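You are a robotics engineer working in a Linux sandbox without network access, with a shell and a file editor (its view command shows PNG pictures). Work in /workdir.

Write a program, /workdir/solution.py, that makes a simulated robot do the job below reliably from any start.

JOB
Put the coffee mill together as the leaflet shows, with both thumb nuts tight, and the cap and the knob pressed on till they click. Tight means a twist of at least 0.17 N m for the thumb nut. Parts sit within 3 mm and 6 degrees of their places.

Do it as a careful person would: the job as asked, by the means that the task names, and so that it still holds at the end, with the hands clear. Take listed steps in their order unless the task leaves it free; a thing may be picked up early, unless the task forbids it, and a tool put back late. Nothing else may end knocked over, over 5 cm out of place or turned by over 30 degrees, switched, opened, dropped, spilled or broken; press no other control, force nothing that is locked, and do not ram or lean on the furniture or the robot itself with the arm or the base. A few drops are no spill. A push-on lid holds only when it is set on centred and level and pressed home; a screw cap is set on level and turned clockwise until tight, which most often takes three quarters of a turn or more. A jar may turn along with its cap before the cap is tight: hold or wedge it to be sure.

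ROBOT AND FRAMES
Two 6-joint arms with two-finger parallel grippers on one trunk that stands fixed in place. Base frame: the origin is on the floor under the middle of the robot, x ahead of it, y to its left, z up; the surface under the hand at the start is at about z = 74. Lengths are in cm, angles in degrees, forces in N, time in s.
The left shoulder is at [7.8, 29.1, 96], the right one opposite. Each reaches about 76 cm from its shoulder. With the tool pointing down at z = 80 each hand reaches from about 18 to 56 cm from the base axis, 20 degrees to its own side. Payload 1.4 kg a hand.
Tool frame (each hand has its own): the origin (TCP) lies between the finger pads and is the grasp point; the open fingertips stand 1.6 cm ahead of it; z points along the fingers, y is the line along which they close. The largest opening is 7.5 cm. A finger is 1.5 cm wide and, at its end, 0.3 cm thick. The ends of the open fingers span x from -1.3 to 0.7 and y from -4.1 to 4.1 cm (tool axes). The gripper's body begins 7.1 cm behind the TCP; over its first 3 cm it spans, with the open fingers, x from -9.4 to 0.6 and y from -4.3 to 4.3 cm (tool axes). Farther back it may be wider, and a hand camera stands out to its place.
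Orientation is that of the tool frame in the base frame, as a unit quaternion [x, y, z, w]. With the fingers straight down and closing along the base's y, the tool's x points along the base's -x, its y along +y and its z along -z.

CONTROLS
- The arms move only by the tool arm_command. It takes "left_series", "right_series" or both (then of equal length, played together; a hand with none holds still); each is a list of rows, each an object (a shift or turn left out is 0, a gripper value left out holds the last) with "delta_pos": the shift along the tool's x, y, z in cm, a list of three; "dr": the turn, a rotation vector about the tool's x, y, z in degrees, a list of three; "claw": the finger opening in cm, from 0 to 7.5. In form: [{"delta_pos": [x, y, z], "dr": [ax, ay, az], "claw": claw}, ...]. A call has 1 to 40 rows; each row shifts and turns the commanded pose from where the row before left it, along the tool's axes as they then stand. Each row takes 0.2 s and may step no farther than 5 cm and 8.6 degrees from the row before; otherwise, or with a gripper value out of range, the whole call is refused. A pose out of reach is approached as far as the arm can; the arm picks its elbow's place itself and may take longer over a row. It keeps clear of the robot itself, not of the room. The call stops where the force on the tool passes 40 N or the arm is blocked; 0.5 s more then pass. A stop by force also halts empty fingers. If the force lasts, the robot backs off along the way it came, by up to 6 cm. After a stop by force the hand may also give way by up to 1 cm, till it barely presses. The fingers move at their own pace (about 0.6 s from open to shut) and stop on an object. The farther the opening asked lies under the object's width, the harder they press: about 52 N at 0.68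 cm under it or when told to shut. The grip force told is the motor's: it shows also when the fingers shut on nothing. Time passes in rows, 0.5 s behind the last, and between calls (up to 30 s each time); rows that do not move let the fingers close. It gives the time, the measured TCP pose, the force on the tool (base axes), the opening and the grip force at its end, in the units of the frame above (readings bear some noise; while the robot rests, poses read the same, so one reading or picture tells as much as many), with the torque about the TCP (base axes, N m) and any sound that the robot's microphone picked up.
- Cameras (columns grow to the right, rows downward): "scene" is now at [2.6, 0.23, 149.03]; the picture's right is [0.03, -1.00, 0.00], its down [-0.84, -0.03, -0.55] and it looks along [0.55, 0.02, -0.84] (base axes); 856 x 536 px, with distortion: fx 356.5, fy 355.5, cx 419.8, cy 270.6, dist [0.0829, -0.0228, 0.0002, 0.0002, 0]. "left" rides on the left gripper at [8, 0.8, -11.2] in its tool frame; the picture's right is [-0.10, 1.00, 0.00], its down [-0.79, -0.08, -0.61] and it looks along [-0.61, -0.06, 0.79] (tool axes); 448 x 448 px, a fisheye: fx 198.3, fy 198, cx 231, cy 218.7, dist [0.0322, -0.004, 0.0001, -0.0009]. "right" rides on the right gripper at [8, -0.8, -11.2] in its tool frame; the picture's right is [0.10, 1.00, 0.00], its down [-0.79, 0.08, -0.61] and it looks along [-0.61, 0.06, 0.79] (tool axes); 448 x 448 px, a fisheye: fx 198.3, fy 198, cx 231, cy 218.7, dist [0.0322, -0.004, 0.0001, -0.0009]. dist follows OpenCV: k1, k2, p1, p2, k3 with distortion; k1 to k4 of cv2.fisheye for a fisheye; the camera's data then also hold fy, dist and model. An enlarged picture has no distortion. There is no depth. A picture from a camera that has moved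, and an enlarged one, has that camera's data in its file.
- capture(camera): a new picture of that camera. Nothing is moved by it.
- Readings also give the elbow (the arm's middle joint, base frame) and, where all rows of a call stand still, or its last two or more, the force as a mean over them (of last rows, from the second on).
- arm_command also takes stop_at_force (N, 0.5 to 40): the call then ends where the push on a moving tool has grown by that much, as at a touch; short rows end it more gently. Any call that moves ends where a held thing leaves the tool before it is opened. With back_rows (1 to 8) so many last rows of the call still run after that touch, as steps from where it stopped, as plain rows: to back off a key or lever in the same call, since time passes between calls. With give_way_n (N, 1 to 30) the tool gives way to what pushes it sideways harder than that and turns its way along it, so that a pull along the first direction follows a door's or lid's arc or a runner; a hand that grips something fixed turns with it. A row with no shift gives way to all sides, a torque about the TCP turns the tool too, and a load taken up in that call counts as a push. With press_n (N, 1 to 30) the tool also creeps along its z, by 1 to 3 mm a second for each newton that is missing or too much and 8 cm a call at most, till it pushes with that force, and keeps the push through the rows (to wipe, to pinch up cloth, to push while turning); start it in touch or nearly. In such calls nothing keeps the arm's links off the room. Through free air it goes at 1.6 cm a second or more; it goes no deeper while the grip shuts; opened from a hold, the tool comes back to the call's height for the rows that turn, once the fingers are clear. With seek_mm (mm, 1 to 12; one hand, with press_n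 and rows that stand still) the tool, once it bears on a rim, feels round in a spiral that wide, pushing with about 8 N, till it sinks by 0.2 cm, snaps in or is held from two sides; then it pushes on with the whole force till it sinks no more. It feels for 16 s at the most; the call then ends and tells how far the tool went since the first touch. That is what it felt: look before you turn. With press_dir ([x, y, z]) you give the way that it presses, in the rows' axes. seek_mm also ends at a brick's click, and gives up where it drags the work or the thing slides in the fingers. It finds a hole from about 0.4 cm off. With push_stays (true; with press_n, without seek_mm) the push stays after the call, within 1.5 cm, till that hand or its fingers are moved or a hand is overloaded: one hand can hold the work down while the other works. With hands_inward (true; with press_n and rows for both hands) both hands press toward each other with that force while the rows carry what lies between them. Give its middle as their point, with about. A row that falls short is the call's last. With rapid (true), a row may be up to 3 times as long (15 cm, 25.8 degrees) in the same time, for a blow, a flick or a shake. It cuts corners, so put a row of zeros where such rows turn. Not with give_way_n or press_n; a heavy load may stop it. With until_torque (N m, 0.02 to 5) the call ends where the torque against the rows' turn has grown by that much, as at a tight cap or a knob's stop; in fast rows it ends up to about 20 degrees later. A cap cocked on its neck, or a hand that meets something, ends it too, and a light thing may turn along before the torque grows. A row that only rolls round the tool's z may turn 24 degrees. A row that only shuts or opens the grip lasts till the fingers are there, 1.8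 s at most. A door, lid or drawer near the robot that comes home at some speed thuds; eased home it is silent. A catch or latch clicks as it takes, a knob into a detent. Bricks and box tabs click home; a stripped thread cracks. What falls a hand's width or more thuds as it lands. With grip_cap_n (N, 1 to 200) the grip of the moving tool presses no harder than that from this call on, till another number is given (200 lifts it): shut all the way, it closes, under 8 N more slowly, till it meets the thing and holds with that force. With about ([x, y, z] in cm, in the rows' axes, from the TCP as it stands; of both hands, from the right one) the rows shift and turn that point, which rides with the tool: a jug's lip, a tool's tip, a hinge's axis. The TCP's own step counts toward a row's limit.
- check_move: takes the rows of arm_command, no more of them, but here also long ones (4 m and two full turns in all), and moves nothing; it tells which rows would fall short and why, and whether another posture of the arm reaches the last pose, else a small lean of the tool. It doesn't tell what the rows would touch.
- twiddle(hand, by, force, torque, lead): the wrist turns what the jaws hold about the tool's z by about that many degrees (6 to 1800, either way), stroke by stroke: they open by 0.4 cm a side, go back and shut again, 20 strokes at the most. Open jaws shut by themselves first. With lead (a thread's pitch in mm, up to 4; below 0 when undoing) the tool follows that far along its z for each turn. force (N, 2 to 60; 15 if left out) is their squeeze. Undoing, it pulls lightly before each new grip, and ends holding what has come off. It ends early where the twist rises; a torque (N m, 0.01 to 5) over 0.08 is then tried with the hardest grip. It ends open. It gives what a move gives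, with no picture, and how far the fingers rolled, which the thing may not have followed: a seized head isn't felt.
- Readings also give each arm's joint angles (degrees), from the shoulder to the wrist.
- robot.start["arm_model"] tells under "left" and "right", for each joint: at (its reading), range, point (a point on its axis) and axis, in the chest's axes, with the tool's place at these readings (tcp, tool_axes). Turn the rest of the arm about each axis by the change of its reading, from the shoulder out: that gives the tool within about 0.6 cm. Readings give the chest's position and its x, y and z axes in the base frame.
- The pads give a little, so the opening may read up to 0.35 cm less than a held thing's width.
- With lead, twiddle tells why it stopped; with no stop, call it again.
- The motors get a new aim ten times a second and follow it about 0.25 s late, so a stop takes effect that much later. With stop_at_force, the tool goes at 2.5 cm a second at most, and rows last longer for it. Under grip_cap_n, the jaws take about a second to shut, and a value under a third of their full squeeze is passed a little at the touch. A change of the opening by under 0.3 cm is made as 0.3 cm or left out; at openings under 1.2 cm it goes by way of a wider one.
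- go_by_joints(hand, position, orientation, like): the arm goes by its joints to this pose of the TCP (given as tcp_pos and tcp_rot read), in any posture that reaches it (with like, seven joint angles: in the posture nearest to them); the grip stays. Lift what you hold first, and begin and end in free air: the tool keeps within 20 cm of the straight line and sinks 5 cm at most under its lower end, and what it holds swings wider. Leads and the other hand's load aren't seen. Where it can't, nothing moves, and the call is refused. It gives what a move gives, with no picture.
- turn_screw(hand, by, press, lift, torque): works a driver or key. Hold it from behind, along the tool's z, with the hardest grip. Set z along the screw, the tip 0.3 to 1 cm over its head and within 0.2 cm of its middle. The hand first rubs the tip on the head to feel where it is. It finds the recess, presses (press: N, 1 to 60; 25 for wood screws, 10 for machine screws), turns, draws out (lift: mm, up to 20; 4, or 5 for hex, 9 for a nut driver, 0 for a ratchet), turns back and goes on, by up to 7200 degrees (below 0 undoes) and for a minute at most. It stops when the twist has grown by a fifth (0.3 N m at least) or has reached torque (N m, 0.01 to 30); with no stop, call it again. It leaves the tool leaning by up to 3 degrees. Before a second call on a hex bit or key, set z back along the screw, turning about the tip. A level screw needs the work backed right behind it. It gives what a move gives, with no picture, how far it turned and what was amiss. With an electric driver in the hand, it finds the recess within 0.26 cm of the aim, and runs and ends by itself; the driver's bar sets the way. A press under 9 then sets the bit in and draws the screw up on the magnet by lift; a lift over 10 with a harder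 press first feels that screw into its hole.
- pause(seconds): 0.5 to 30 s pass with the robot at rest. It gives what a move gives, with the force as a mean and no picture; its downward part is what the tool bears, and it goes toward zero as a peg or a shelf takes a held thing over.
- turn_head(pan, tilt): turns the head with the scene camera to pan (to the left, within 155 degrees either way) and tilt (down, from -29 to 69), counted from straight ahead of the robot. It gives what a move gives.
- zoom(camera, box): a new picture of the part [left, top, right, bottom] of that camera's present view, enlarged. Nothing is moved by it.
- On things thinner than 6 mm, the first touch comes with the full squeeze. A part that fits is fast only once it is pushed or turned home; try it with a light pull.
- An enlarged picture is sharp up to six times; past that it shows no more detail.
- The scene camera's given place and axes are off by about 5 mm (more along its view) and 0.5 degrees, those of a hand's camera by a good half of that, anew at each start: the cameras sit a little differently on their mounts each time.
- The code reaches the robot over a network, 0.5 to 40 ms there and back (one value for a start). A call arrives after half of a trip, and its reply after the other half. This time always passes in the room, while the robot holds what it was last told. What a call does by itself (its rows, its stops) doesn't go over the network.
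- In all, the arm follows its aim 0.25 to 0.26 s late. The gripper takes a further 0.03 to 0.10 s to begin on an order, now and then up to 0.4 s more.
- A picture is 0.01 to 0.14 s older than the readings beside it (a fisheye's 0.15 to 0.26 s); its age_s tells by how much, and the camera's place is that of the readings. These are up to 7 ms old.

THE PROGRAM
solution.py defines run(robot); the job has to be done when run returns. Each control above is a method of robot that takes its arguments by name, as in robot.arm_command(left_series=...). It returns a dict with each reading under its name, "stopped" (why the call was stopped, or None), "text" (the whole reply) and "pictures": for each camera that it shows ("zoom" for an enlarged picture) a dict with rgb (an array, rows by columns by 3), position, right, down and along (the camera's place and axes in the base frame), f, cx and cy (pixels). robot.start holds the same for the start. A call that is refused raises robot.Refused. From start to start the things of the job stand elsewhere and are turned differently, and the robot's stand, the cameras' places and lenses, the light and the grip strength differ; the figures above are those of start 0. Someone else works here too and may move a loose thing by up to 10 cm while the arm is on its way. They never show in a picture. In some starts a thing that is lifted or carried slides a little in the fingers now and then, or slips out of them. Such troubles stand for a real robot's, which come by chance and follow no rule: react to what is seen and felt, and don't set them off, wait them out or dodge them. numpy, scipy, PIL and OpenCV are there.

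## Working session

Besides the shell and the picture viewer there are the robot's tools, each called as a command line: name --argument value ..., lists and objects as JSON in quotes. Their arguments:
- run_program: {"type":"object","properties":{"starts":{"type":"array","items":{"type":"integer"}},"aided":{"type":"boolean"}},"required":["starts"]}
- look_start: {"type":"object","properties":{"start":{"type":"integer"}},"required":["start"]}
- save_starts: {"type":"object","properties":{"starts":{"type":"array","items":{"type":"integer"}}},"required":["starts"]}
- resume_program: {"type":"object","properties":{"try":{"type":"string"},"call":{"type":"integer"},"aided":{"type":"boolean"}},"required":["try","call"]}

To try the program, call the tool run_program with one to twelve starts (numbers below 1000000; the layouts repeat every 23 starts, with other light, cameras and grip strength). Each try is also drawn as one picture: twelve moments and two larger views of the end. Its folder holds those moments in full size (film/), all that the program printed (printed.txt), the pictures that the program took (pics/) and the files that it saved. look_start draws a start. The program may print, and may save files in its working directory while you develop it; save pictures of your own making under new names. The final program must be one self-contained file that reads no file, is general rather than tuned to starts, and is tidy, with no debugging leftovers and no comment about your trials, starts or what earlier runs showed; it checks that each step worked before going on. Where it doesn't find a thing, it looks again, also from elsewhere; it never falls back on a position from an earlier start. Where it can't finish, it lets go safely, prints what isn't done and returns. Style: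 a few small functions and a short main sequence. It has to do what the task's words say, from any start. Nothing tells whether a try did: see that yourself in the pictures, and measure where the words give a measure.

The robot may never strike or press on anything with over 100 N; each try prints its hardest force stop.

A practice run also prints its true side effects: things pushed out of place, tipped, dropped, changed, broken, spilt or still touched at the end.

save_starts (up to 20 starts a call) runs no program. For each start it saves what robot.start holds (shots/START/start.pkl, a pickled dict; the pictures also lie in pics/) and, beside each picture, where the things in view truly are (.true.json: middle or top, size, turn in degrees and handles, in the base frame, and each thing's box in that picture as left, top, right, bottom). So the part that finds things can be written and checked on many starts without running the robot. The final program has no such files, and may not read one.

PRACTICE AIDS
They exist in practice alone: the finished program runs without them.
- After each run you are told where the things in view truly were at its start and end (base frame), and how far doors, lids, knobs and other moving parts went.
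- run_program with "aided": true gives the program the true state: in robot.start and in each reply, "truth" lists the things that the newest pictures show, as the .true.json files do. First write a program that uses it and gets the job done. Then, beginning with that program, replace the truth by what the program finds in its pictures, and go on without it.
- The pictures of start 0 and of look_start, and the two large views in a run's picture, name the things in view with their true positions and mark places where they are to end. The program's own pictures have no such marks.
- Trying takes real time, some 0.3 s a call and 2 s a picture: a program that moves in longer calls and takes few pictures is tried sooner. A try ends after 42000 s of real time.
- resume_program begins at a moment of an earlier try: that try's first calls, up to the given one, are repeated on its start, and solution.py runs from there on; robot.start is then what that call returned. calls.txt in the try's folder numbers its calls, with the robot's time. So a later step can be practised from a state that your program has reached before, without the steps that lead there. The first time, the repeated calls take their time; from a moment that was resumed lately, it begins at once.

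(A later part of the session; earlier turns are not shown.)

```bash
cd /workdir && cat src/i_steps.py
```

```text
# ---------------------------------------------------------------- looking things over

LARGE = ["drawer", "hopper", "lid"]
SMALL = ["shaft", "crank", "ring", "knob", "nut", "nut", "cap", "spacer"]
TOPS = {"case": (4.3, DECK), "holder": (1.7, 2), "lid": (2.1, 0.706)}  # how far out and how high a part may rest on them


def find_mill(bench, view):
    found = find(view, ["case"], known=[bench.mill] * bool(bench.mill))
    if not found:
        raise Trouble("the case is not in sight")
    case, period = found[0], 90
    if not bench.mill or not bench.mill.parts:
        case, period = Thing("case", case.pose), 180
        face_case(case, [view.enlarge(around(corners(case.shapes), 1.5))])
    if bench.mill:
        bench.mill.pose = case.pose @ turn(z=period * round((yaw(bench.mill.pose) - yaw(case.pose)) / period))
    else:
        bench.mill, bench.table = case, view.table
    view.hide(bench.mill.shapes)


def find_parts(bench, view, fallen, known=()):
    """Adds the missing things that a view shows: the large ones, the shaft in its holder, and then the small ones."""
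    def add(things):
        for thing in things:
            if not any(overlap(thing, other) for other in bench.loose):
                (bench.fixed if thing.kind == "holder" else bench.loose).append(thing)

    add(find(view, bench.missing(["holder", *LARGE]), fallen, known, bench.doubted))
    for shaft in [Thing("shaft", shift(z=1) @ thing.pose) for thing in bench.fixed if thing.kind == "holder" and bench.missing(["shaft"])]:
        if locate(shaft.model, shaft.pose, view.picture, [0.1, 0.1, 0.1, 1.5, 1.5, 2], view.hidden).share > LEAST_SHARE:
            bench.loose.append(shaft)
            view.hide(shaft.shapes)
    add(find(view, bench.missing(SMALL), fallen, known, bench.doubted))


def survey(bench):
    """Finds the things on the table with the head's camera."""
    bench.park()
    view, again = overview(bench.robot, bench.skew, bench.table), bool(bench.mill)
    find_mill(bench, view)
    known = [thing for thing in bench.things if not any(alike(thing, other) for other in bench.doubted)]
    bench.loose, bench.fixed = [], find(view, ["leaflet"], known=known)
    find_parts(bench, view, again, known)


def look_around(bench, kinds):
    """Searches for missing parts with the hands' cameras, first where the head cannot see."""
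    spots = [(x, y) for x in (22, 38, 54) for y in (-13, 13, -38, 38) if bench.table.margin([x, y]) > -8]
    for side, spot in [*((side, behind(bench.mill)) for side in SHOULDER), *((nearer(spot), spot) for spot in spots)]:
        if not bench.missing(kinds):
            return
        arm = bench.use(side)
        bench.travel(arm, viewpoint(side, np.r_[spot, TABLE + 12], 0, 20, 50), claw=7.5)
        view = View(arm.picture(carry(standing(*spot), [(15, 0, 0), (0, 15, 0), (-12, 0, 0), (0, -15, 0)])), arm.picture, bench.table)
        view.hide(arm.hand())
        for thing in bench.things:
            seen = locate(thing.model, thing.pose, view.picture, ON_TABLE + [0, 0, 0.2, 0, 0, 0], view.hidden)
            view.hide(posed(thing.model, seen.pose if seen.share > LEAST_SHARE else thing.pose))
        find_parts(bench, view, True)


def look_on_top(bench, kind):
    """Searches for a part that has dropped onto another thing."""
    bench.park()
    view = overview(bench.robot, bench.skew, bench.table)
    view.hide([shape for thing in bench.things for shape in thing.shapes])
    for thing in [thing for thing in bench.things if thing.kind in TOPS]:
        out, height = TOPS[thing.kind]
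        spots = carry(thing.pose, [(x, y, height) for x, y in itertools.product((-out, 0, out), repeat=2) if x or y])
        part = view.look_closer(kind, spots, out / 3.5, bench.doubted, thing.points[thing.points[:, 2] > spots[0, 2] + 0.4])
        if part:
            return bench.loose.append(part)
    raise Trouble(f"the {kind} is nowhere to be seen")


def learn_arms(bench):
    """Learns the errors of the arms and the head, and where the case has its opening, from three looks with each hand."""
    case, first, pictures = bench.mill, bench.mill.pose, []
    for side in SHOULDER:
        arm = bench.use(side)
        bench.travel(arm, viewpoint(side, top_of(case), 0, 10, 30), claw=7.5)
        arm.find_fingers()
        arm.expect(ON_TABLE)
        for view in (0, 10, 30), (-30, 20, 55), (30, 30, 55):
            bench.view_mill(arm, *view)
            pictures.append(arm.picture(around(corners(case.shapes), 1)))
    face_case(case, pictures)
    skew = shift(*gap(first, case.pose)[:2])
    bench.skew = skew @ bench.skew
    for thing in bench.loose + bench.fixed:
        thing.pose = skew @ thing.pose


# ---------------------------------------------------------------- setting the case where the arms can work on it


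def clear_site(bench, site):
    """Takes away the parts that the case would push along, or that the mill would put out of reach."""
    case, moves = bench.mill, not at_site(bench.mill, site)
    track = [Thing("case", pose) for pose in slide_way(case.pose, site)[::4]]
    for thing in [thing for thing in bench.loose if thing.kind != "shaft"]:
        in_way = moves and swept(case, place(site)[:2], thing) < 1.5
        if in_way or not pickable(thing, [mill_before(thing.kind, site)]):
            if thing in bench.loose and pickable(thing, bench.things):
                stop_over(bench, thing, site, track)


def at_site(case, site, within=1.2):
    return norm(gap(case.pose, site) * [1, 1, 0, 0, 0, 0.3]) < within


def slide_case(bench, arm, grip, way):
    """Pinches the deck between its bore and its edge, takes most of the case's weight and slides it along the way."""
    case, goal = bench.mill, way[-1] @ grip.pose
    lift = (0, 0, 5.5), place(inv(grip.pose))
    reach_for(bench, arm, case, grip, opening(grip), 2.5)
    with arm.leaving(np.array([0, 0, 2])):
        reach_down(arm, case, grip)
        arm.grip(0)
        arm.follow([arm.pose, *way @ grip.pose], *lift)
        aim = goal
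        for _ in range(3):
            if abs(arm.width - grip.width) > 0.8:
                raise Trouble("the fingers lost the case")
            arm.play(shaken([arm.posture(aim, *lift)] * 6, 1.2, 0))
            aim = nudged(aim, gap(arm.pose, goal).clip(-2, 2) * [0.8, 0.8, 0, 0, 0, 0.8])
        slid = arm.pose @ inv(grip.pose)
        case.pose = standing(*place(slid @ shift(z=DECK))[:2], yaw(slid))
        arm.follow([case.pose @ grip.pose])
    arm.expect(ON_TABLE)
    bench.watch_mill(arm)


def set_case(bench):
    """Brings the case to a site where the arms can do every step, and then looks for a part that it may have hidden."""
    put_back(bench)
    case, hiding = bench.mill, bool(bench.missing(LARGE + SMALL))
    look_around(bench, LARGE + SMALL)
    if bench.missing(["shaft"]):
        raise Trouble("the shaft is nowhere to be seen")
    site = choose_site(case, bench.loose, bench.fixed, bench.table, hiding)
    clear_site(bench, site)
    for within in np.linspace(1.2, 2.4, 7):
        if at_site(case, site, within):
            return survey(bench) if hiding else None
        side, grip, way = plan_slide(case, site, bench.points(case))
        slide_case(bench, bench.use(side), grip, way)
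    raise Trouble("the case does not follow the hand")


# ---------------------------------------------------------------- fitting the parts

SPOTS = np.mgrid[-0.45:0.46:0.03, -0.45:0.46:0.03].reshape(2, -1).T


def feel_for_hole(arm, tool, where, push, most_twist):
    """Pecks at the likeliest spots, one after the other and with more and more twist, till the load sinks in."""
    level, odds, spot = where()[2], np.exp(-0.5 * (norm(SPOTS, axis=1) / 0.13)**2), np.zeros(2)
    for k in range(16):
        for tried in spot, where()[:2]:
            odds *= 1 - 0.5 * np.exp(-0.5 * (norm(SPOTS - tried, axis=1) / 0.08)**2)
        spot, twist = SPOTS[odds.argmax()], most_twist * np.clip(k - 1, 0, 6) / 6
        sweep = [tool(*spot, level, angle * (-1)**k) for angle in np.linspace(0, twist, 3 + int(twist / 4))]
        sweep = [arm.posture(pose, push) for pose in itertools.takewhile(lambda pose: comfort(arm.side, pose) > -2, sweep)]
        up = arm.posture(tool(*where()[:2], level + 0.5))
        down = [arm.posture(tool(*spot, level + height)) for height in np.linspace(0.35, 0, 8)]
        pressed = [arm.posture(tool(*spot, level), push * share) for share in (0.3, 0.6)]
        arm.play([up, up] + shaken(down, 0.9, 0.5) + shaken(pressed + sweep + sweep[::-1], 0.7, 0))
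        if where()[2] < level - 0.25:
            return
    raise Trouble(f"the {arm.load.kind} does not go on")


def slide_home(arm, home, axes, seat):
    """Slides the load down the z of the axes to its home in short steps; where it is held up, it feels for the hole."""
    def tool(x, y, z, twist=0):
        return shift(*axes @ [x, y, z]) @ home @ turn(z=twist) @ inv(arm.load.pose)

    def where():
        return gap(home, arm.pose @ arm.load.pose)[:3] @ axes

    aside = np.zeros(2)
    if seat.step:
        arm.ease(tool(*aside, seat.way))
    for _ in range(25):
        aim = max(where()[2] - min(0.55 + seat.way / 4, 1), -0.15)
        arm.ease(tool(*aside, aim))
        if where()[2] > aim + 0.55:
            feel_for_hole(arm, tool, where, -2 * axes[:, 2], seat.twist)
            aside = where()[:2]
        elif aim < 0:
            return
    raise Trouble(f"the {arm.load.kind} does not go home")


def check_seated(bench, arm, part, tilting=0.5):
    """Looks whether a part sits on the mill where it should, and gives its pose there."""
    for _ in range(3):
        rest = Thing("case", bench.mill.pose, [other for other in bench.mill.parts if other is not part])
        thing = Thing(part.kind, rest.pose @ part.pose)
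        seen = arm.see(thing, [0.1, 0.1, 0.1, tilting, tilting, 2], rest.shapes + arm.hand(), corners(thing.shapes)).pose
        sight = place(seen) - place(arm.pose @ arm.mount)
        aside = norm(np.cross(gap(thing.pose, seen)[:3], sight / norm(sight)))
        if aside < (0.55 if part.kind == "drawer" else 0.35) and tilt(inv(thing.pose) @ seen) < 15:
            return inv(rest.pose) @ seen
        bench.watch_mill(arm)
    raise Trouble(f"the {part.kind} does not sit right")


def look_for(bench, part):
    """Searches for a part that the head does not see: on its seat, all over the table, and on the other things."""
    for side in SHOULDER:
        with contextlib.suppress(Trouble):
            arm = bench.use(side)
            arm.expect(ON_TABLE)
            bench.view_mill(arm)
            check_seated(bench, arm, part)
            return bench.mill.parts.append(part)
    kinds = [part.kind] * (bench.mill.count(part.kind) + 1)
    with contextlib.suppress(Trouble):
        look_around(bench, kinds)
    if bench.missing(kinds):
        look_on_top(bench, part.kind)


def see_crank(bench, arm, crank):
    """Looks where the crank's pin is, and turns and tilts the crank on the shaft to suit."""
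    pin, hub = carry(check_seated(bench, arm, crank, 2), (PIN, 0, 1.08)), seated("crank").pose
    crank.pose = hub @ turn(z=bearing(pin)) @ turn(y=np.degrees((hub[2, 3] + 1.08 - pin[2]) / PIN))
    return pin


def put_on(bench, arm):
    """Fits the load to the mill."""
    mill, part, seat = bench.mill, Thing(arm.load.kind, arm.errand), SEATS[arm.load.kind]

    def tool(distance):
        return seat.before(distance) @ part.pose @ inv(arm.load.pose)

    bench.approach(arm, tool(seat.way + 2.5))
    arm.see_load(mill.shapes)
    arm.settle(mill.pose @ tool(seat.way + 1), 0.2)
    arm.see_load(mill.shapes)
    bench.watch_mill(arm)
    if part.kind == "knob":
        part.pose = shift(*see_crank(bench, arm, mill.part("crank")) - place(part.pose)) @ part.pose
    arm.settle(mill.pose @ tool(seat.way + 0.3))
    axes = (mill.pose @ seat.axes)[:3, :3]
    with arm.leaving(1.5 * axes[:, 2]):
        slide_home(arm, mill.pose @ part.pose, axes, seat)
        if part.kind == "hopper":  # its play on the studs is taken up so that the shaft leans away from the crank
            arm.ease(mill.pose @ shift(-0.3) @ tool(0))
        arm.let_go()
    part.pose = shift(z=-seat.drop) @ part.pose
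    (see_crank if part.kind == "crank" else check_seated)(bench, arm, part)
    mill.parts.append(part)


def fit(bench, kind):
    """Brings a loose part to its seat, by a stop on the table if one arm cannot do that in one grip."""
    mill, count = bench.mill, bench.mill.count(kind) + 1
    for arm in bench.arms.values():
        if arm.load and arm.errand is not None:
            return put_on(bench, arm)
    put_back(bench)
    base = mill.part("crank") if kind == "knob" else seated(SEATS[kind].base)
    ways = ways_in(kind, base.pose, open_places(mill, kind))
    for least in ENOUGH, 2, 2, 2:
        if bench.missing([kind] * count):
            look_for(bench, Thing(kind, shift(z=-SEATS[kind].drop) @ ways[0, 0]))
        if mill.count(kind) == count:
            return
        things = [thing for thing in bench.loose if thing.kind == kind]
        for thing in things:
            plan = plan_carry(thing, mill.pose @ ways, bench.points(thing), least)
            if plan:
                side, grip, k = plan
                pick_up(bench, bench.use(side), thing, grip, ways[k, 0])
                return put_on(bench, bench.arms[side])
        if kind == "shaft" and not lying(things[0]):
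            set_case(bench)
        else:
            stop_over(bench, things[0], mill.pose)
    raise Trouble(f"no arm can bring the {kind} to its place")


# ---------------------------------------------------------------- making the parts fast

TIGHT = 0.4  # N m as read, with the wrist's friction in it
WIND_UP = 0.025  # N m for each degree that the hand turns on at a tight nut
NUT_HOME, PITCH = 10.06, 0.1
CLICKS = {"snap", "click"}


def screw_down(arm, nut, stroke, length):
    """Whole strokes while the nut is still high on its stud; then short turns, with a reading of the twist after each."""
    angle, twists, lift = 0, [0], 0.1
    arm.grip(0)
    while twists[-1] < TIGHT and sum(twist > 0.68 * TIGHT for twist in twists[-12:]) < 6:
        if angle >= length:
            arm.follow([stroke(angle)])
            arm.follow([shift(z=lift) @ stroke(max(back, 0)) for back in np.arange(angle, -16, -8)], claw=3.3)
            arm.grip(0)
            angle, lift = 0, np.clip(lift + 0.6 * gap(arm.pose, stroke(0))[2], -0.4, 0.6)
        to_go = (nut.pose[2, 3] - NUT_HOME) / PITCH * 360
        if not 1.9 < arm.width < 2.45 or to_go < -2500:
            raise Trouble("the nut does not follow the fingers")
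        step = min(length - angle, max(to_go - 450, (TIGHT - max(*twists[-2:], 0.08)) / WIND_UP, 3))
        reply = arm.follow([stroke(on) for on in np.linspace(angle, angle + step, int(step / 8) + 2)[1:]], force=(0, 0, -4))
        twists.append(reply[arm.side + "_wrist_torque"][2])
        angle, nut.pose = angle + step, shift(z=-PITCH * step / 360) @ nut.pose
    arm.follow([arm.pose])


def tighten(bench):
    """Screws the last nut down."""
    def stroke(angle):
        return shift(z=max(nut.pose[2, 3] - NUT_HOME - 0.35, 0)) @ mill.pose @ stud @ turn(z=-angle) @ STROKES[lean, first]

    mill, nut = bench.mill, bench.mill.part("nut")
    stud = turn(z=bearing(place(nut.pose)) - 45) @ shift(5, 5, NUT_HOME + 0.2)
    lengths = np.array([stroke_lengths(side, mill.pose @ stud) for side in SHOULDER])
    (side, lean, first), length = np.unravel_index(lengths.argmax(), lengths.shape), lengths.max()
    if length < 20:
        raise Trouble("no arm gets at the nut")
    arm, up = bench.use(list(SHOULDER)[side]), shift(z=2.2)
    bench.approach(arm, inv(mill.pose) @ up @ stroke(length / 2), claw=3.3)
    for angles in np.arange(length / 2, length, 8), np.arange(length, 0, -8):
        arm.follow([up @ stroke(angle) for angle in angles])
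        bench.watch_mill(arm)
    arm.settle(up @ stroke(0), 0.15)
    with arm.leaving(np.array([0, 0, 1])):
        arm.ease(stroke(0))
        screw_down(arm, nut, stroke, length)
    nut.pose = shift(*place(nut.pose)[:2], NUT_HOME)
    arm.expect(ON_TABLE)
    bench.watch_mill(arm)
    check_seated(bench, arm, nut)


def choose_way(bench, ways, width):
    """The arm for, and the best of, some ways that are given in the mill's frame."""
    choice = best_way(bench.mill.pose @ ways, width, bench.points(bench.mill), 1)
    if not choice:
        raise Trouble("no arm gets at the mill")
    return bench.use(choice[0]), ways[choice[1]]


def press_cap(bench):
    """Presses on top of the cap with the shut fingers as upright as can be, harder and harder till it clicks."""
    mill, presses = bench.mill, seated("cap").pose @ PRESSES
    ways = next((ways for ways in presses if best_way(mill.pose @ ways, 0.3, bench.points(mill))), np.vstack(presses))
    arm, (touch, close, above) = choose_way(bench, ways, 0.3)
    bench.approach(arm, above, claw=0.25)
    arm.settle(mill.pose @ above, 0.2)
    bench.watch_mill(arm)
    arm.settle(mill.pose @ close)
    bench.heard.clear()
    with arm.leaving(np.array([0, 0, 2.5])):
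        arm.ease(mill.pose @ touch)
        start = arm.pose
        for force in range(3, 37, 3):
            arm.follow([start] * 2, force=(0, 0, -force))
            if bench.heard & CLICKS:
                return
    raise Trouble("the cap did not click")


def turn_crank(mill, angle):
    for part in mill.part("crank"), mill.part("knob"):
        part.pose = turn(z=angle) @ part.pose


def pinch_knob(bench):
    """Pinches the knob onto the crank, as a push from above would lever the cap off, and turns the crank towards straight."""
    mill, off = bench.mill, yaw(bench.mill.part("crank").pose)
    back, ways = -np.clip(off + 0.7 * np.sign(off), -25, 25), seated("crank").pose @ turn(z=off) @ PINCHES
    arm, (pinch, before, straighter, _) = choose_way(bench, np.hstack([ways, turn(z=back) @ ways]), 7)
    bench.approach(arm, before, claw=7.2)
    arm.settle(mill.pose @ before, 0.15)
    bench.heard -= CLICKS
    try:
        arm.ease(mill.pose @ pinch)
        for force in 6, 12, 18, 25, 35, 50:
            arm.grip(0, force)
            if bench.heard & CLICKS:
                break
        if abs(arm.width - 4.25) > 0.3:
            raise Trouble("the knob did not go home")
        if abs(off) > 1.2:
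            arm.move(mill.pose @ straighter, 0.2)
            turn_crank(mill, back)
    finally:
        arm.grip(7.2)
        arm.move(arm.pose @ shift(z=-5.5), 0.8)
    return arm


def press_knob(bench):
    """Presses the knob on, and looks whether it and the cap sit and the crank points as in the leaflet."""
    crank, cap, knob = map(bench.mill.part, ("crank", "cap", "knob"))
    for within in 1.8, 2.5, 4:
        arm = pinch_knob(bench)
        bench.view_mill(arm)
        knob.pose = shift(*see_crank(bench, arm, crank) - [0, 0, 0.2])
        check_seated(bench, arm, knob)
        check_seated(bench, arm, cap)
        if "pop" in bench.heard:
            press_cap(bench)
        elif abs(yaw(crank.pose)) < within:
            return
    raise Trouble("the crank does not point as in the leaflet")


def shut_drawer(bench):
    """Pushes the drawer home by its knob."""
    mill, drawer = bench.mill, bench.mill.part("drawer")
    arm, (shut, before) = choose_way(bench, PUSHES, 0.4)
    bench.approach(arm, before, claw=0.4)
    arm.settle(mill.pose @ before, 0.15)
    with arm.leaving(carry(turn(z=yaw(mill.pose)), (0, -0.5, 0.3))):
        arm.ease(mill.pose @ shift(y=0.5) @ shut)
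        arm.play(shaken([arm.posture(arm.pose, 4 * mill.pose[:3, 1])] * 8, 0.8, 0))
        drawer.pose = shift(0, SHUT, drawer.pose[2, 3])
    bench.approach(arm, shift(z=9) @ before, claw=6)
    check_seated(bench, arm, drawer)


def check_crank(bench):
    """With the hands clear, looks all round the shaft for the crank, which any touch turns, and sets it straight again."""
    mill, crank, knob = bench.mill, bench.mill.part("crank"), bench.mill.part("knob")
    for _ in range(3):
        bench.park()
        picture = overview(bench.robot, bench.skew, bench.table).enlarge(around(top_of(mill) - [0, 0, 6], 14))
        body = Thing("case", mill.pose, [part for part in mill.parts if part not in (crank, knob)])
        body.pose = locate(body.model, body.pose, picture, ON_TABLE + [0, 0, 0.3, 0.2, 0.2, 0]).pose
        fits = [locate(crank.shapes + knob.shapes, body.pose @ turn(z=angle), picture, [0.1, 0.1, 0.1, 0.2, 0.2, 5], body.shapes)
                for angle in ROUND]
        seen = max(fits, key=lambda fit: fit.share)
        if seen.share < LEAST_SHARE:
            raise Trouble("the crank is not in sight")
        turn_crank(mill, yaw(inv(body.pose) @ seen.pose))
        if abs(yaw(crank.pose)) < 4:
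            return
        press_knob(bench)
    raise Trouble("the crank does not stay as in the leaflet")
```

```bash
cd /workdir && cat src/e_arm.py && cat src/j_main.py && cat src/h_bench.py
```

```text
# ---------------------------------------------------------------- cameras and arms

STIFFNESS = np.array([60, 68, 70, 14, 5, 3.5])  # of each joint, N m a radian
SHAKE = np.array([0.4, 1, -1.2, 0.6, 0.6, 0.7])  # degrees that free each joint from its friction
DRIFT = np.diag([0.05] * 6 + [0.02] * 6 + [0.08, 0.08, 0.05, 0.05, 0.05, 0.2])**2  # of the errors and a thing between looks
LEAST_SHARE = 0.45


def zoom(robot, camera, pose, points):
    """An enlarged picture that takes in the points, from a camera that is at the pose."""
    lens, local = robot.start["pictures"][camera], carry(inv(pose), points)
    size, flat = np.array(lens["rgb"].shape[1::-1]), (local[:, :2] / local[:, 2:].clip(1)).clip(-1.2, 1.2)
    height = size[1] * max((np.ptp(flat, axis=0) / size).max(), 1 / (6 * lens["f"]))
    ends = (flat.min(0) + flat.max(0)) / 2 + [[0, -height / 2], [0, height / 2]]
    aside = norm(ends, axis=1)[:, None]
    out = np.arctan(aside) if lens.get("model") == "fisheye" else aside
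    pixels = [lens["cx"], lens["cy"]] + lens["f"] * ends * (out + lens["dist"][0] * out**3) / aside
    part = np.r_[(pixels.min(0) - [8, 0]).clip(0, size - 16), (pixels.max(0) + [8, 0]).clip(16, size)]
    return robot.zoom(camera=camera, box=part.tolist())["pictures"]["zoom"]


def around(points, margin):
    return (np.reshape(points, (-1, 1, 3)) + margin * np.r_[np.eye(3), -np.eye(3)]).reshape(-1, 3)


def line(start, end, step):
    """Poses from after the start to the end, at most a step (cm) or twice as many degrees apart."""
    change = gap(start, end)
    count = int(max(norm(change[:3]), norm(change[3:]) / 2) / step) + 1
    return [nudged(start, change * (k + 1) / count) for k in range(count)]


def shaken(postures, first, last):
    """The postures with a shake that goes from one strength to another."""
    return [q + SHAKE * (-1)**k * size for k, (q, size) in enumerate(zip(postures, np.linspace(first, last, len(postures))))]


class Arm:
    """An arm that learns from its camera how far its readings are off."""

    def __init__(self, robot, side, heard):
        self.robot, self.side, self.heard = robot, side, heard
        self.read(robot.start)
        self.hold(None)
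        self.aim = tool_pose(side, self.angles, as_told=True)
        self.mount = inv(self.aim) @ camera_pose(robot.start["pictures"][side])
        ERRORS[side], ties = np.zeros(12), np.eye(12)
        ties[6:9, :6] = -jacobian(side, joints(side, hand_pose(SHOULDER[side] + [40, 0, -12], 0, 0)))[:3]
        self.doubt = ties @ np.diag([1, 0.6, 0.7, 3.5, 2.5, 2, 0.4, 0.4, 0.4, 0.2, 0.8, 0.1])**2 @ ties.T

    def hold(self, load, origin=None, errand=None):
        """Notes the part in the fingers, where it stood, and its home on the mill. Only an empty hand's sag is known."""
        self.load, self.origin, self.errand, self.load_width = load, origin, errand, self.width
        self.sag, self.samples = np.zeros(6), 0 if load else 3

    def read(self, reply):
        pose = shift(*reply[self.side + "_tcp_pos"])
        pose[:3, :3] = Rotation.from_quat(reply[self.side + "_tcp_rot"]).as_matrix()
        self.angles, self.width = joints(self.side, pose, as_told=True), reply[self.side + "_grip_width"]
        self.borne = reply[self.side + "_contact_force"][2] > 6  # the tool or its load stands on something

    @property
    def pose(self):
        return tool_pose(self.side, self.angles)

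    def play(self, postures, claw=None, **options):
        """Sets the fingers, then aims the joints at one posture a row. Gives the robot's reply."""
        rows = [] if claw is None else [{"claw": float(np.clip(claw, 0, 7.5))}]
        for angles in postures:
            for pose in line(self.aim, tool_pose(self.side, angles, as_told=True), 4.25):
                step = inv(self.aim) @ pose  # the robot takes it to two decimals
                rows.append({"delta_pos": place(step).round(2).tolist(), "dr": rotvec(step).round(2).tolist()})
                self.aim = self.aim @ shift(*rows[-1]["delta_pos"]) @ turn(*rows[-1]["dr"])
        for first in range(0, len(rows), 40):
            reply = self.robot.arm_command(**{self.side + "_series": rows[first:first + 40]}, **options)
            self.read(reply)
            self.heard.update(re.findall(r"\w+", reply["text"].partition("heard:")[2].partition("\n")[0]))
            if reply["stopped"] or "out of reach" in reply["text"]:
                self.relax()
                break
        if self.load and ("left the tool" in reply["text"] or self.width < max(0.6 * self.load_width - 0.15, 0.03)):
            kind = self.load.kind
            self.let_go()
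            raise Trouble(f"the {kind} slipped out of the fingers")
        return reply

    def relax(self):
        """Aims the arm at where it is."""
        self.aim, self.sag = tool_pose(self.side, self.angles, as_told=True), np.zeros(6)
        with contextlib.suppress(self.robot.Refused):
            self.read(self.robot.go_by_joints(hand=self.side, position=place(self.aim).tolist(),
                                              orientation=Rotation.from_matrix(self.aim[:3, :3]).as_quat().tolist()))

    def posture(self, pose, force=(0, 0, 0), at=(0, 0, 0)):
        """What to aim the joints at, to be at a pose and push with a force (N) at a point in the tool's frame."""
        angles = joints(self.side, pose)
        torques = np.degrees((lever(pose[:3, :3] @ at) @ jacobian(self.side, angles))[:3].T @ force) / 100
        return angles + self.sag + np.degrees(torques / STIFFNESS)

    def follow(self, poses, force=(0, 0, 0), at=(0, 0, 0), **options):
        return self.play([self.posture(pose, force, at) for pose in [*poses, poses[-1]]], **options)

    def move(self, goal, step=1.0, **options):
        return self.follow(line(self.pose, goal, step), **options)

    def ease(self, goal):
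        """Goes to a pose close by, with a dying shake that keeps the joints from sticking short of it."""
        *way, last = (self.posture(pose) for pose in line(self.pose, goal, 0.4))
        self.play(shaken(way[::-1], -0.6, -0.6)[::-1] + shaken([last] * 7, 0.9, 0.2) + [last] * 2)

    def settle(self, goal, within=0.08, at_worst=0.45):
        """Goes exactly to a pose in free air, and learns on the way how the arm sags."""
        before, self.samples = self.sag, min(self.samples, 3)
        for _ in range(4):
            self.ease(goal)
            miss, self.samples = norm(gap(self.pose, goal)[:3] * [1, 1, 0.7]), self.samples + 1
            if self.borne and miss > 0.5:
                break
            self.sag = (self.sag + (joints(self.side, goal) - self.angles) * max(1 / self.samples, miss / (miss + 0.4))).clip(-4, 4)
            if miss < within:
                return
        if miss > at_worst:
            self.sag = before
            raise Trouble("the hand did not get to its place")

    def grip(self, width, force=200):
        self.play([joints(self.side, self.aim, as_told=True)], claw=width, grip_cap_n=force)

    def let_go(self):
        self.hold(None)
        self.follow([self.pose], claw=self.width + 1)

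    @contextlib.contextmanager
    def leaving(self, way):
        """Whatever happens at the work, the hand then goes off straight, by this way from where it began."""
        start, width = self.pose, None if self.load else self.width
        try:
            yield
        finally:
            along = way / norm(way)
            self.move(shift(*along * (along @ (place(start) + way - place(self.pose)))) @ self.pose, 0.8,
                      claw=None if self.load else width)

    def hand(self):
        return posed(fingers(self.width) + PALM + (self.load.shapes if self.load else []), self.pose)

    def picture(self, points):
        return Picture(zoom(self.robot, self.side, self.pose @ self.mount, points), self.pose @ self.mount)

    def find_fingers(self):
        """Learns where the camera sits on the hand."""
        picture = self.picture(around(carry(self.pose, [[0, -4, 0], [0, 4, 0]]), 1.2))
        fit = locate(fingers(self.width), self.pose, picture, [0.35, 0.35, 0.35, 0.25, 0.25, 0.25])
        self.mount = inv(fit.pose) @ picture.pose

    def see(self, thing, spread, others, focus):
        """Where a thing, expected within a spread of its pose, shows in a picture of the focus or else in a wider one."""
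        fits = []
        for spread, margin in (np.asarray(spread), 0.4), (2.5 * np.asarray(spread) + [0.2, 0.2, 0.1, 0, 0, 1], 2.2):
            picture = self.picture(around(focus, margin + 2 * spread[:2].max()))
            fit = locate(thing.model, thing.pose, picture, spread, others)
            if spread[:3].max() > 0.9:
                fit = locate(thing.model, fit.pose, picture, spread / 2, others)
            fit = refine(thing.model, fit.pose, [picture], spread + [1, 1, 1, 3, 3, 3], others, reach=3)
            if fit.count > 0.5 * len(picture.trace(thing.model, thing.pose, others, 4)[0]):
                fits.append(fit)
                if fit.share > LEAST_SHARE + 0.15:
                    break
        best = max(fits, key=lambda fit: fit.share, default=None)
        if not best or best.share < LEAST_SHARE:
            raise Trouble(f"the {thing.kind} is not where it should be")
        return fits[0] if norm(gap(fits[0].pose, best.pose) * [1, 1, 1, 0.03, 0.03, 0]) < 0.25 else best

    def see_load(self, others):
        """Learns how the load lies in the fingers. A hopper that has slid needs a new grip, as its hub is short."""
        load = Thing(self.load.kind, self.pose @ self.load.pose)
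        others = others + posed(fingers(self.width), self.pose)
        self.load.pose = inv(self.pose) @ self.see(load, [0.15, 0.15, 0.15, 2, 2, 2], others, corners(load.shapes)).pose
        if load.kind == "hopper" and gap(load.pose, self.pose @ self.load.pose)[2] < -0.4:
            self.errand = None
            raise Trouble("the hopper has slid in the fingers")

    def expect(self, spread):
        """Begins to watch a new thing, whose pose is known within a spread."""
        self.doubt = block_diag(self.doubt[:12, :12], np.diag(spread)**2)

    def watch(self, thing, others, focus):
        """Looks at a thing, and corrects its pose and the arm's errors together (a Kalman filter)."""
        middle, size = (focus.min(0) + focus.max(0)) / 2, np.ptp(focus, axis=0)
        own = lever(middle - place(thing.pose))
        slopes = np.c_[lever(middle - place(self.pose)) @ jacobian(self.side, self.angles),
                       lever(middle - SHOULDER[self.side]), -own]
        self.doubt = self.doubt + DRIFT
        expected = slopes @ self.doubt @ slopes.T
        seen = self.see(thing, np.sqrt(np.diag(expected)) + [0.05, 0.05, 0.05, 0.1, 0.1, 0.3], others + self.hand(), focus)
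        depth = (middle - place(self.pose @ self.mount)) * (0.002 + 0.015 / size.max())
        noise = block_diag((0.02 + 0.003 * norm(middle - place(self.pose)))**2 * np.eye(3) + np.outer(depth, depth),
                           np.diag(0.1 + 20 / np.array([size.max(), size.max(), size[:2].max()])**2)**2)
        noise, surprise = noise + own @ seen.doubt @ own.T, own @ gap(seen.pose, thing.pose)
        if surprise @ inv(expected + noise) @ surprise > 50:  # the thing has been moved
            self.doubt[12:, 12:] += np.diag(gap(seen.pose, thing.pose) * [3, 3, 0, 0, 0, 3])**2
        gain = self.doubt @ slopes.T @ inv(slopes @ self.doubt @ slopes.T + noise)
        change = gain @ surprise
        self.doubt = self.doubt - gain @ slopes @ self.doubt
        ERRORS[self.side], thing.pose = ERRORS[self.side] + change[:12], nudged(thing.pose, change[12:])


# ---------------------------------------------------------------- the job

STEPS = [
    ("looking the case over", learn_arms), ("setting the case within reach", set_case),
    ("the shaft", fit, "shaft"), ("the ring burr", fit, "ring"), ("the hopper", fit, "hopper"),
    ("the first nut", fit, "nut"), ("tightening it", tighten), ("the second nut", fit, "nut"), ("tightening it", tighten),
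    ("the lid", fit, "lid"), ("the spacer", fit, "spacer"), ("the crank", fit, "crank"),
    ("the cap", fit, "cap"), ("pressing it on", press_cap), ("the knob", fit, "knob"), ("pressing it on", press_knob),
    ("the drawer", fit, "drawer"), ("shutting it", shut_drawer), ("checking the crank", check_crank),
]


def attempt(bench, step, *details):
    """Does a step; after trouble it tries again: once with the part in hand, then with a new look and another grip."""
    bench.tried = []
    for again in range(7):
        try:
            if again > 1:
                put_back(bench)
            if (again or not bench.mill) and not any(arm.load for arm in bench.arms.values()):
                survey(bench)
            step(bench, *details)
            return True
        except Trouble as trouble:
            print("Trouble:", trouble)
            while bench.tried:
                bench.tried.pop().dislike += 5
    return False


def run(robot):
    bench = Bench(robot)
    for k, (_, *step) in enumerate(STEPS):
        if not attempt(bench, *step):
            print("Not done:", ", ".join(name for name, *_ in STEPS[k:]))
            break
    for last in put_back, Bench.park:
        with contextlib.suppress(Trouble):
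            last(bench)
# ---------------------------------------------------------------- getting about, picking up and putting down

PARKED = {side: tool_pose(side, [swing, -35, 125, 55, 0, 0]) for side, swing in (("left", 80), ("right", -80))}
ON_TABLE = np.array([0.6, 0.6, 0.03, 0.1, 0.1, 4])


class Bench:
    """The two arms, and what is known of the mill, the loose parts and the things that are to stay."""

    def __init__(self, robot):
        self.robot, self.heard = robot, set()
        self.arms = {side: Arm(robot, side, self.heard) for side in SHOULDER}
        self.mill, self.loose, self.fixed, self.table = None, [], [], None
        self.doubted = []  # things that a hand did not find where the head saw them
        self.tried = []  # the last grip, and those like it
        self.skew = np.eye(4)  # takes what the head sees to where the arms find it

    @property
    def things(self):
        return [self.mill, *self.loose, *self.fixed] if self.mill else []

    def points(self, *left_out):
        return points_of(self.things, *left_out)

    def missing(self, kinds):
        known = [*self.things, *self.mill.parts, *(arm.load for arm in self.arms.values() if arm.load)]
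        return list((Counter(kinds) - Counter(thing.kind for thing in known)).elements())

    def near(self, arm, thing=None):
        """The shapes that may hide a thing from an arm's camera."""
        return [shape for other in self.things if other is not thing and norm(gap(other.pose, arm.pose)[:2]) < 22
                for shape in other.shapes]

    def travel(self, arm, goal, claw=None, above=TABLE):
        hand = fingers(arm.width if claw is None else claw)
        if arm.load:
            own = corners(arm.load.model)
            hand += posed(box(*zip(own.min(0), own.max(0))), arm.load.pose)
        goal = raised(arm.side, joints(arm.side, goal), hand, above)
        path = route(arm.side, arm.angles, goal, hand, self.points(), arm.load, self.table)
        stopped = arm.play(path + arm.sag, claw=claw)["stopped"]
        if stopped or norm(gap(arm.pose, tool_pose(arm.side, goal))[:3]) > 3.5:
            if berth(arm.side, arm.pose) < 3:
                arm.follow([shift(3, 0, 2) @ arm.pose])
            raise Trouble(f"the {arm.side} arm met something on its way")

    def park(self, but=None):
        for arm in self.arms.values():
            if arm.side != but and norm(gap(arm.pose, PARKED[arm.side])[:3]) > 4:
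                self.travel(arm, PARKED[arm.side])

    def use(self, side):
        """One arm, with the other one out of its way."""
        self.park(but=side)
        return self.arms[side]

    def watch_mill(self, arm):
        focus = corners(self.mill.shapes)
        if arm.pose[2, 3] < TABLE + DECK:
            focus = focus[focus[:, 2] < TABLE + DECK]
        elif self.mill.parts:
            focus = focus[focus[:, 2] > TABLE + DECK - 2]
        arm.watch(self.mill, self.near(arm, self.mill), focus)

    def view_mill(self, arm, aside=0, lean=20, reach=50):
        self.travel(arm, viewpoint(arm.side, top_of(self.mill), aside, lean, reach), claw=7.5)
        self.watch_mill(arm)

    def approach(self, arm, pose, claw=None):
        """Brings the tool to a pose in the mill's frame, and looks at the mill from above it first."""
        arm.expect(ON_TABLE * [0.5, 0.5, 1, 1, 1, 0.3])
        for level in min(top_of(self.mill)[2] + 1.5, TABLE + pose[2, 3] + 4), TABLE:
            if norm(gap(arm.pose, self.mill.pose @ pose)[:3]) > 2:
                self.travel(arm, self.mill.pose @ pose, claw, level)
                self.watch_mill(arm)
                claw = None
        if claw is not None:
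            arm.grip(claw)


def top_of(thing):
    return np.r_[place(thing.pose)[:2], thing.points[:, 2].max()]


def reach_for(bench, arm, thing, grip, claw, height):
    """Brings the hand to a height over its grip on a thing that stands on the table, by two looks at the thing."""
    planned = thing.pose
    bench.travel(arm, shift(z=height + 3) @ planned @ grip.pose, claw)
    tilting = min(tilt(rest_of(thing) @ inv(planned)) / 3, 3) if thing.kind != "shaft" else 1
    arm.expect(ON_TABLE + [0, 0, tilting / 15, tilting, tilting, 8 * lying(thing)])
    arm.watch(thing, bench.near(arm, thing), corners(thing.shapes))
    if norm(gap(planned, thing.pose)[:2]) > 2.5:
        raise Trouble(f"the {thing.kind} has been moved")
    arm.settle(shift(z=height) @ thing.pose @ grip.pose, 0.2)
    arm.watch(thing, bench.near(arm, thing), corners(thing.shapes))
    if norm(gap(arm.pose, thing.pose @ grip.pose)[:2]) > 0.25:
        arm.ease(shift(z=height) @ thing.pose @ grip.pose)


def reach_down(arm, thing, grip):
    arm.ease(thing.pose @ grip.pose)
    miss = norm(gap(arm.pose, thing.pose @ grip.pose)[:3])
    if miss > 0.55:
        raise Trouble(f"the fingers did not get down to the {thing.kind}")
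    if miss > 0.18:
        arm.settle(thing.pose @ grip.pose, 0.15)


def pick_up(bench, arm, thing, grip, errand=None):
    bench.doubted.append(Thing(thing.kind, thing.pose))
    bench.tried = [other for other in GRIPS[thing.kind] if norm(gap(other.pose, grip.pose)[3:]) < 40]
    reach_for(bench, arm, thing, grip, opening(grip), hover(thing, grip))
    with arm.leaving(np.array([0, 0, 2.5])):
        reach_down(arm, thing, grip)
        held = inv(arm.pose) @ thing.pose
        arm.grip(0)
        if arm.width < 0.03 or abs(arm.width + 0.15 - grip.width) > 0.4:
            raise Trouble(f"the fingers did not close on the {thing.kind}")
        bench.loose.remove(thing)
        bench.doubted.clear()
        arm.hold(Thing(thing.kind, held), thing.pose, errand)
    arm.see_load(bench.near(arm))


def put_down(bench, arm, spot):
    def tool(height):
        return shift(z=height) @ spot @ inv(arm.load.pose)

    bench.travel(arm, tool(3.5))
    with contextlib.suppress(Trouble):
        arm.see_load(bench.near(arm))
    arm.settle(tool(1.3), 0.15, at_worst=3)
    with arm.leaving(np.array([0, 0, 4])):
        if not arm.borne:  # a load that has slid down in the fingers lands early
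            arm.ease(tool(-0.2))
        bench.loose.append(Thing(arm.load.kind, spot))
        arm.let_go()


def put_back(bench):
    """Sets a load down where it stood; if it has turned in the fingers too far for that, on a spot that suits the arm."""
    for arm in bench.arms.values():
        if arm.load:
            spots = np.array([arm.origin, *free_spots(Thing(arm.load.kind, arm.origin), bench.things, bench.table)[0]])
            tools = spots @ inv(arm.load.pose)
            spare = comfort(arm.side, tools).clip(None, 20) - 0.01 * norm(spots[:, :3, 3] - place(arm.origin), axis=1)
            order = [0] if spare[0] > -1 else np.argsort(-spare)[:50]
            put_down(bench, arm, spots[next((k for k in order if free(arm.side, tools[[k]], arm.width + 1, bench.points())), 0)])


def draw_closer(bench, thing):
    """Draws a part that no grip gets at over the table with the shut fingers."""
    side, way = plan_draw(thing, [other for other in bench.things if other is not thing], bench.table)
    arm, poses = bench.use(side), inv(thing.pose) @ way
    bench.doubted.append(Thing(thing.kind, thing.pose))
    reach_for(bench, arm, thing, Grip(poses[0], 0, 0), 0.3, hover(thing, Grip(poses[0], 0, 0)) + 1.3)
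    with arm.leaving(np.array([0, 0, 2])):
        arm.ease(thing.pose @ poses[0])
        arm.follow(thing.pose @ poses[[0, 0, 0, *range(9)]], force=(0, 0, 0 if lying(thing) else -4))
        arm.follow([shift(z=1) @ arm.pose])
    survey(bench)


def stop_over(bench, thing, site, barred=()):
    """Moves a part to a spot from which it can go onto a mill at the site; first, if need be, a part in its way."""
    others, seat = [other for other in bench.things if other is not thing], SEATS[thing.kind]
    ways, plan = ways_in(thing.kind, site @ seated(seat.base).pose, open_places(bench.mill, thing.kind)), None
    if pickable(thing, others):
        plan = plan_stopover(thing, ways, others, mill_before(thing.kind, site), barred, bench.table)
    else:
        for other in bench.loose:
            if pickable(other, bench.things) and pickable(thing, [rest for rest in others if rest is not other]):
                return stop_over(bench, other, site, barred)
    if not plan:
        return draw_closer(bench, thing)
    side, grip, spot = plan
    pick_up(bench, bench.use(side), thing, grip)
    put_down(bench, bench.arms[side], spot)
    if lying(thing):  # it may have rolled or tipped on
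        bench.loose.pop()
        survey(bench)
```

```bash
cd /workdir && cat dev/mk.py && cat tmp/t50.py && python tmp/t50.py 'runs/059*' ; cat src/c_parts.py
```

```text
"""mk.py [final] [stub] [stop=K] [resume=RUN:K] [extra=file]: builds solution.py"""
import sys, glob, pickle, base64, zlib
o = dict((a.split('=') + [1])[:2] for a in sys.argv[1:])
s = ''.join(open(f).read() for f in sorted(glob.glob('/workdir/src/[a-z]_*.py')))
if 'final' not in o:
    if 'stub' in o: s += '\n' + open('/workdir/dev/stub.py').read()
    s += '\n' + open('/workdir/dev/debug.py').read() + f"\nSTOP = {o.get('stop', 99)}\nRESUME = None\nSKIP = [{o.get('skip', '')}]\n"
    if 'resume' in o:
        run, k = o['resume'].split(':'); st = pickle.load(open(glob.glob(f'/workdir/runs/{run}*')[0] + '/states.pkl', 'rb'))[int(k)]
        s += f"RESUME = {k}, pickle.loads(zlib.decompress(base64.b64decode({base64.b64encode(zlib.compress(pickle.dumps(st)))!r})))\n"; print('resume at call', st['call'])
    if 'extra' in o: s += open(o['extra']).read()
open('/workdir/solution.py', 'w').write(s); compile(s, 'solution', 'exec')
import glob,pickle,numpy as np,sys
for d in sorted(sum((glob.glob('/workdir/runs/'+g) for g in sys.argv[1:]),[])):
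    try: log=pickle.load(open(d+'/log.pkl','rb'))
    except Exception: continue
    T={}
    for name,kw,r in log:
        for t in r.get('truth',[]) if r['pictures'] else []: T[t['name'].split()[-1]]=t
    if 'crank' not in T or T['crank']['centre'][2]<90 or T['knob']['centre'][2]<90: continue
    c=T['case']; a=np.radians(c['yaw']); R=np.array([[np.cos(a),np.sin(a)],[-np.sin(a),np.cos(a)]])
    rel=lambda k:(R@(np.array(T[k]['centre'][:2])-c['centre'][:2])).round(2).tolist()
    print(d[-12:],'crank t',T['crank']['tilt'],T['crank']['centre'][2],T['crank']['foot_top_z'],'yaw',(T['crank']['yaw']-c['yaw']+180)%360-180,'knob',T['knob']['foot_top_z'],'cap',T['cap']['foot_top_z'],rel('cap'),'hop',rel('hopper'),'shaft t',T['shaft']['tilt'])
print(T['crank'])
# ---------------------------------------------------------------- the parts, each standing on z = 0

DECK = 9.7
STUD = [(0, DECK), (0.285, DECK), (0.285, 11.36), (0.22, 11.5), (0, 11.5)]
MODEL = {
    "case": box((-6.6, 6.6), (-6.6, 6.6), (8.57, DECK)) + box((-6.77, 6.77), (-6.77, 6.77), (0.4, 1.13))
    + box((-5.8, 5.8), (-5.8, 5.8), (5.28, 8.57)) + box((-5.8, -2.9), (-5.8, 5.8), (1.13, 5.28))
    + box((2.9, 5.8), (-5.8, 5.8), (1.13, 5.28)) + box((-5.7, 5.7), (4.2, 5.8), (1.13, 5.28))
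    + box((-2.5, 2.5), (-5.81, -5.5), (6.07, 7.67)) + turned([(2.35, DECK), (0, DECK + 0.01)])
    + turned(STUD, [2], 5, 5) + turned(STUD, [2], -5, -5),
    "holder": box((-3, 3), (-3, 3), (0, 2)),
    "shaft": turned([(0, 0), (0.3, 0), (0.3, 1), (0.8, 1), (0.8, 2.6), (1.3, 2.6), (1.3, 3.05), (0.55, 5.13),
                     (0.445, 5.13), (0.445, 11.2), (0, 11.2)], [6]) + box((-0.29, 0.29), (-0.29, 0.29), (11.2, 12.45))
    + turned([(0, 12.45), (0.245, 12.45), (0.245, 13.3), (0.16, 13.4), (0, 13.4)], [2]),
    "ring": turned([(1.635, 0), (1.92, 0), (2.016, 0.12), (2.016, 2.8), (1.635, 2.8), (1.2, 1.4)], [0, 1, 5]),
    "hopper": turned([(1.6, 0), (2.5, 0), (2.5, 1.25), (3.593, 2.99), (3.593, 4.6), (3.287, 4.6), (3.287, 2.99),
                      (1.6, 1.25)], [0, 2, 3, 6, 7])
    + turned([(0.484, 3), (0.947, 3), (0.947, 4), (0.484, 4)], [0, 1])
    + box((2.3, 8.167), (-1.09, 1.09), (0, 0.36)) + turned([(0.378, 0.36), (0, 0.37)], x=7.08)
    + box((-8.167, -2.3), (-1.09, 1.09), (0, 0.36)) + turned([(0.378, 0.36), (0, 0.37)], x=-7.08),
    "nut": turned([(0.326, 0), (0.73, 0), (0.73, 0.41), (1.209, 0.41), (1.209, 1.39), (0.326, 1.39)], [0]),
    "lid": turned([(0.505, 0), (2.9, 0), (2.9, 0.28), (3.504, 0.28), (3.504, 0.706), (1.198, 0.706), (1.198, 1.71),
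                   (0.505, 1.71)], [0]),
    "spacer": turned([(0.479, 0), (0.896, 0), (0.896, 1.02), (0.479, 1.02)], [0]),
    "crank": box((-0.887, 0.887), (-0.887, 0.887), (0, 1.136)) + box((-0.344, 0.344), (-0.344, 0.344), (0.8, 1.138))
    + box((0.7, 7.4), (-0.576, 0.576), (0.04, 0.713))
    + turned([(0, 0), (1.087, 0), (1.087, 0.88), (0.29, 0.88), (0.29, 1.98), (0.21, 2.08), (0, 2.08)], [4], x=8.21),
    "cap": turned([(0, 0), (0.785, 0), (0.785, 1.096), (0.71, 1.452), (0.333, 1.772), (0, 1.772)], [3, 4]),
    "knob": turned([(0, 0), (0.775, 0), (0.993, 0.873), (1.446, 1.955), (1.446, 2.829), (0.897, 3.436), (0, 3.436)], [2, 3]),
    "drawer": box((-2.745, 2.745), (-3.9, 6.06), (0, 3.6)) + box((-2.415, 2.415), (-3.34, 5.73), (3.3, 3.602))
    + box((-3.145, 3.145), (-4.28, -3.67), (0.06, 4.29)) + posed(tube(0, 0.87, 5.2, 6.06), shift(z=2.08) @ turn(x=90)),
    "leaflet": posed(box((0, 0.1), (-21, 21), (0, 29.7)), turn(y=33)),
}
SURFACE = {kind: surface(model, 1.5 if kind == "leaflet" else 0.6) for kind, model in MODEL.items()}
FALLS = {"shaft": [turn(y=96)], "ring": [turn(y=90)], "nut": [turn(y=90), turn(y=180)], "spacer": [turn(y=90)],
         "crank": [turn(x=90), turn(x=-90)], "cap": [turn(y=90)], "knob": [turn(y=71), turn(y=132)]}  # how a part may lie after a slip


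def at_rest(kind, pose):
    """A part that is turned like this, moved till it rests on z = 0 with its middle over the origin."""
    own = carry(pose, corners(MODEL[kind]))
    return shift(*-own.min(0) - np.ptp(own, axis=0) * [0.5, 0.5, 0]) @ pose


def rests(kind, fallen=True):
    """The ways in which a part can rest on the table."""
    return [at_rest(kind, pose) for pose in [np.eye(4)] * (kind != "shaft") + FALLS.get(kind, []) * fallen]


@dataclass(eq=False)
class Thing:
    """A part at a pose, with the parts that are mounted on it; their poses are in its frame."""
    kind: str
    pose: np.ndarray
    parts: list = field(default_factory=list)

    @property
    def model(self):
        return MODEL[self.kind] + [shape for part in self.parts for shape in part.shapes]

    @property
    def shapes(self):
        return posed(self.model, self.pose)

    @property
    def points(self):
        return carry(self.pose, np.vstack([SURFACE[self.kind], *(part.points for part in self.parts)]))

    @property
    def middle(self):
        return (corners(self.shapes).min(0) + corners(self.shapes).max(0)) / 2

    def count(self, kind):
        return sum(part.kind == kind for part in self.parts)

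    def part(self, kind):
        return [part for part in self.parts if part.kind == kind][-1]


def lying(thing):
    return bool(tilt(thing.pose) > 45)


def askew(thing):
    return bool(tilt(thing.pose) > 3)


def rest_of(thing):
    return min(rests(thing.kind), key=lambda rest: norm(rest[2, :3] - thing.pose[2, :3]))


def points_of(things, *left_out):
    return np.vstack([np.zeros((0, 3))] + [thing.points for thing in things if thing not in left_out])


FINGER = [(1.6, -0.557, 0.626, 0, 0.291), (-1.014, -2.636, 0.624, 0.048, 0.739), (-6, -7.5, 0.696, 0.401, 2.744)]
PALM = box((-9.4, 0.6), (-4.3, 4.3), (-10.1, -6.5))
GRIPPER = (box((-9.4, 0.7), (-4.5, 4.5), (-10.1, -6.2)) + box((-8.4, -0.4), (-4, 4), (-22, -10.1))
           + box((0, 10.3), (-2.2, 2.2), (-13.7, -10)))
FOREARM_SHAPE, WRIST_SHAPE = box((-4, 4), (-4, 4), (0, FOREARM + 3)), box((-4, 4), (-4, 4), (0, WRIST_LINK + 3))


def fingers(width):
    """The fingers in the tool's frame, from their cross-sections: z, x from, x to, y from, y to."""
    return [(Block([(x, side * (width / 2 + y), cut[0]) for cut in cuts for x in cut[1:3] for y in cut[3:]]), np.eye(4))
            for side in (1, -1) for cuts in zip(FINGER, FINGER[1:])]

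Traceback (most recent call last):
  File "/workdir/tmp/t50.py", line 12, in <module>
    print(T['crank'])
          ^
NameError: name 'T' is not defined
```

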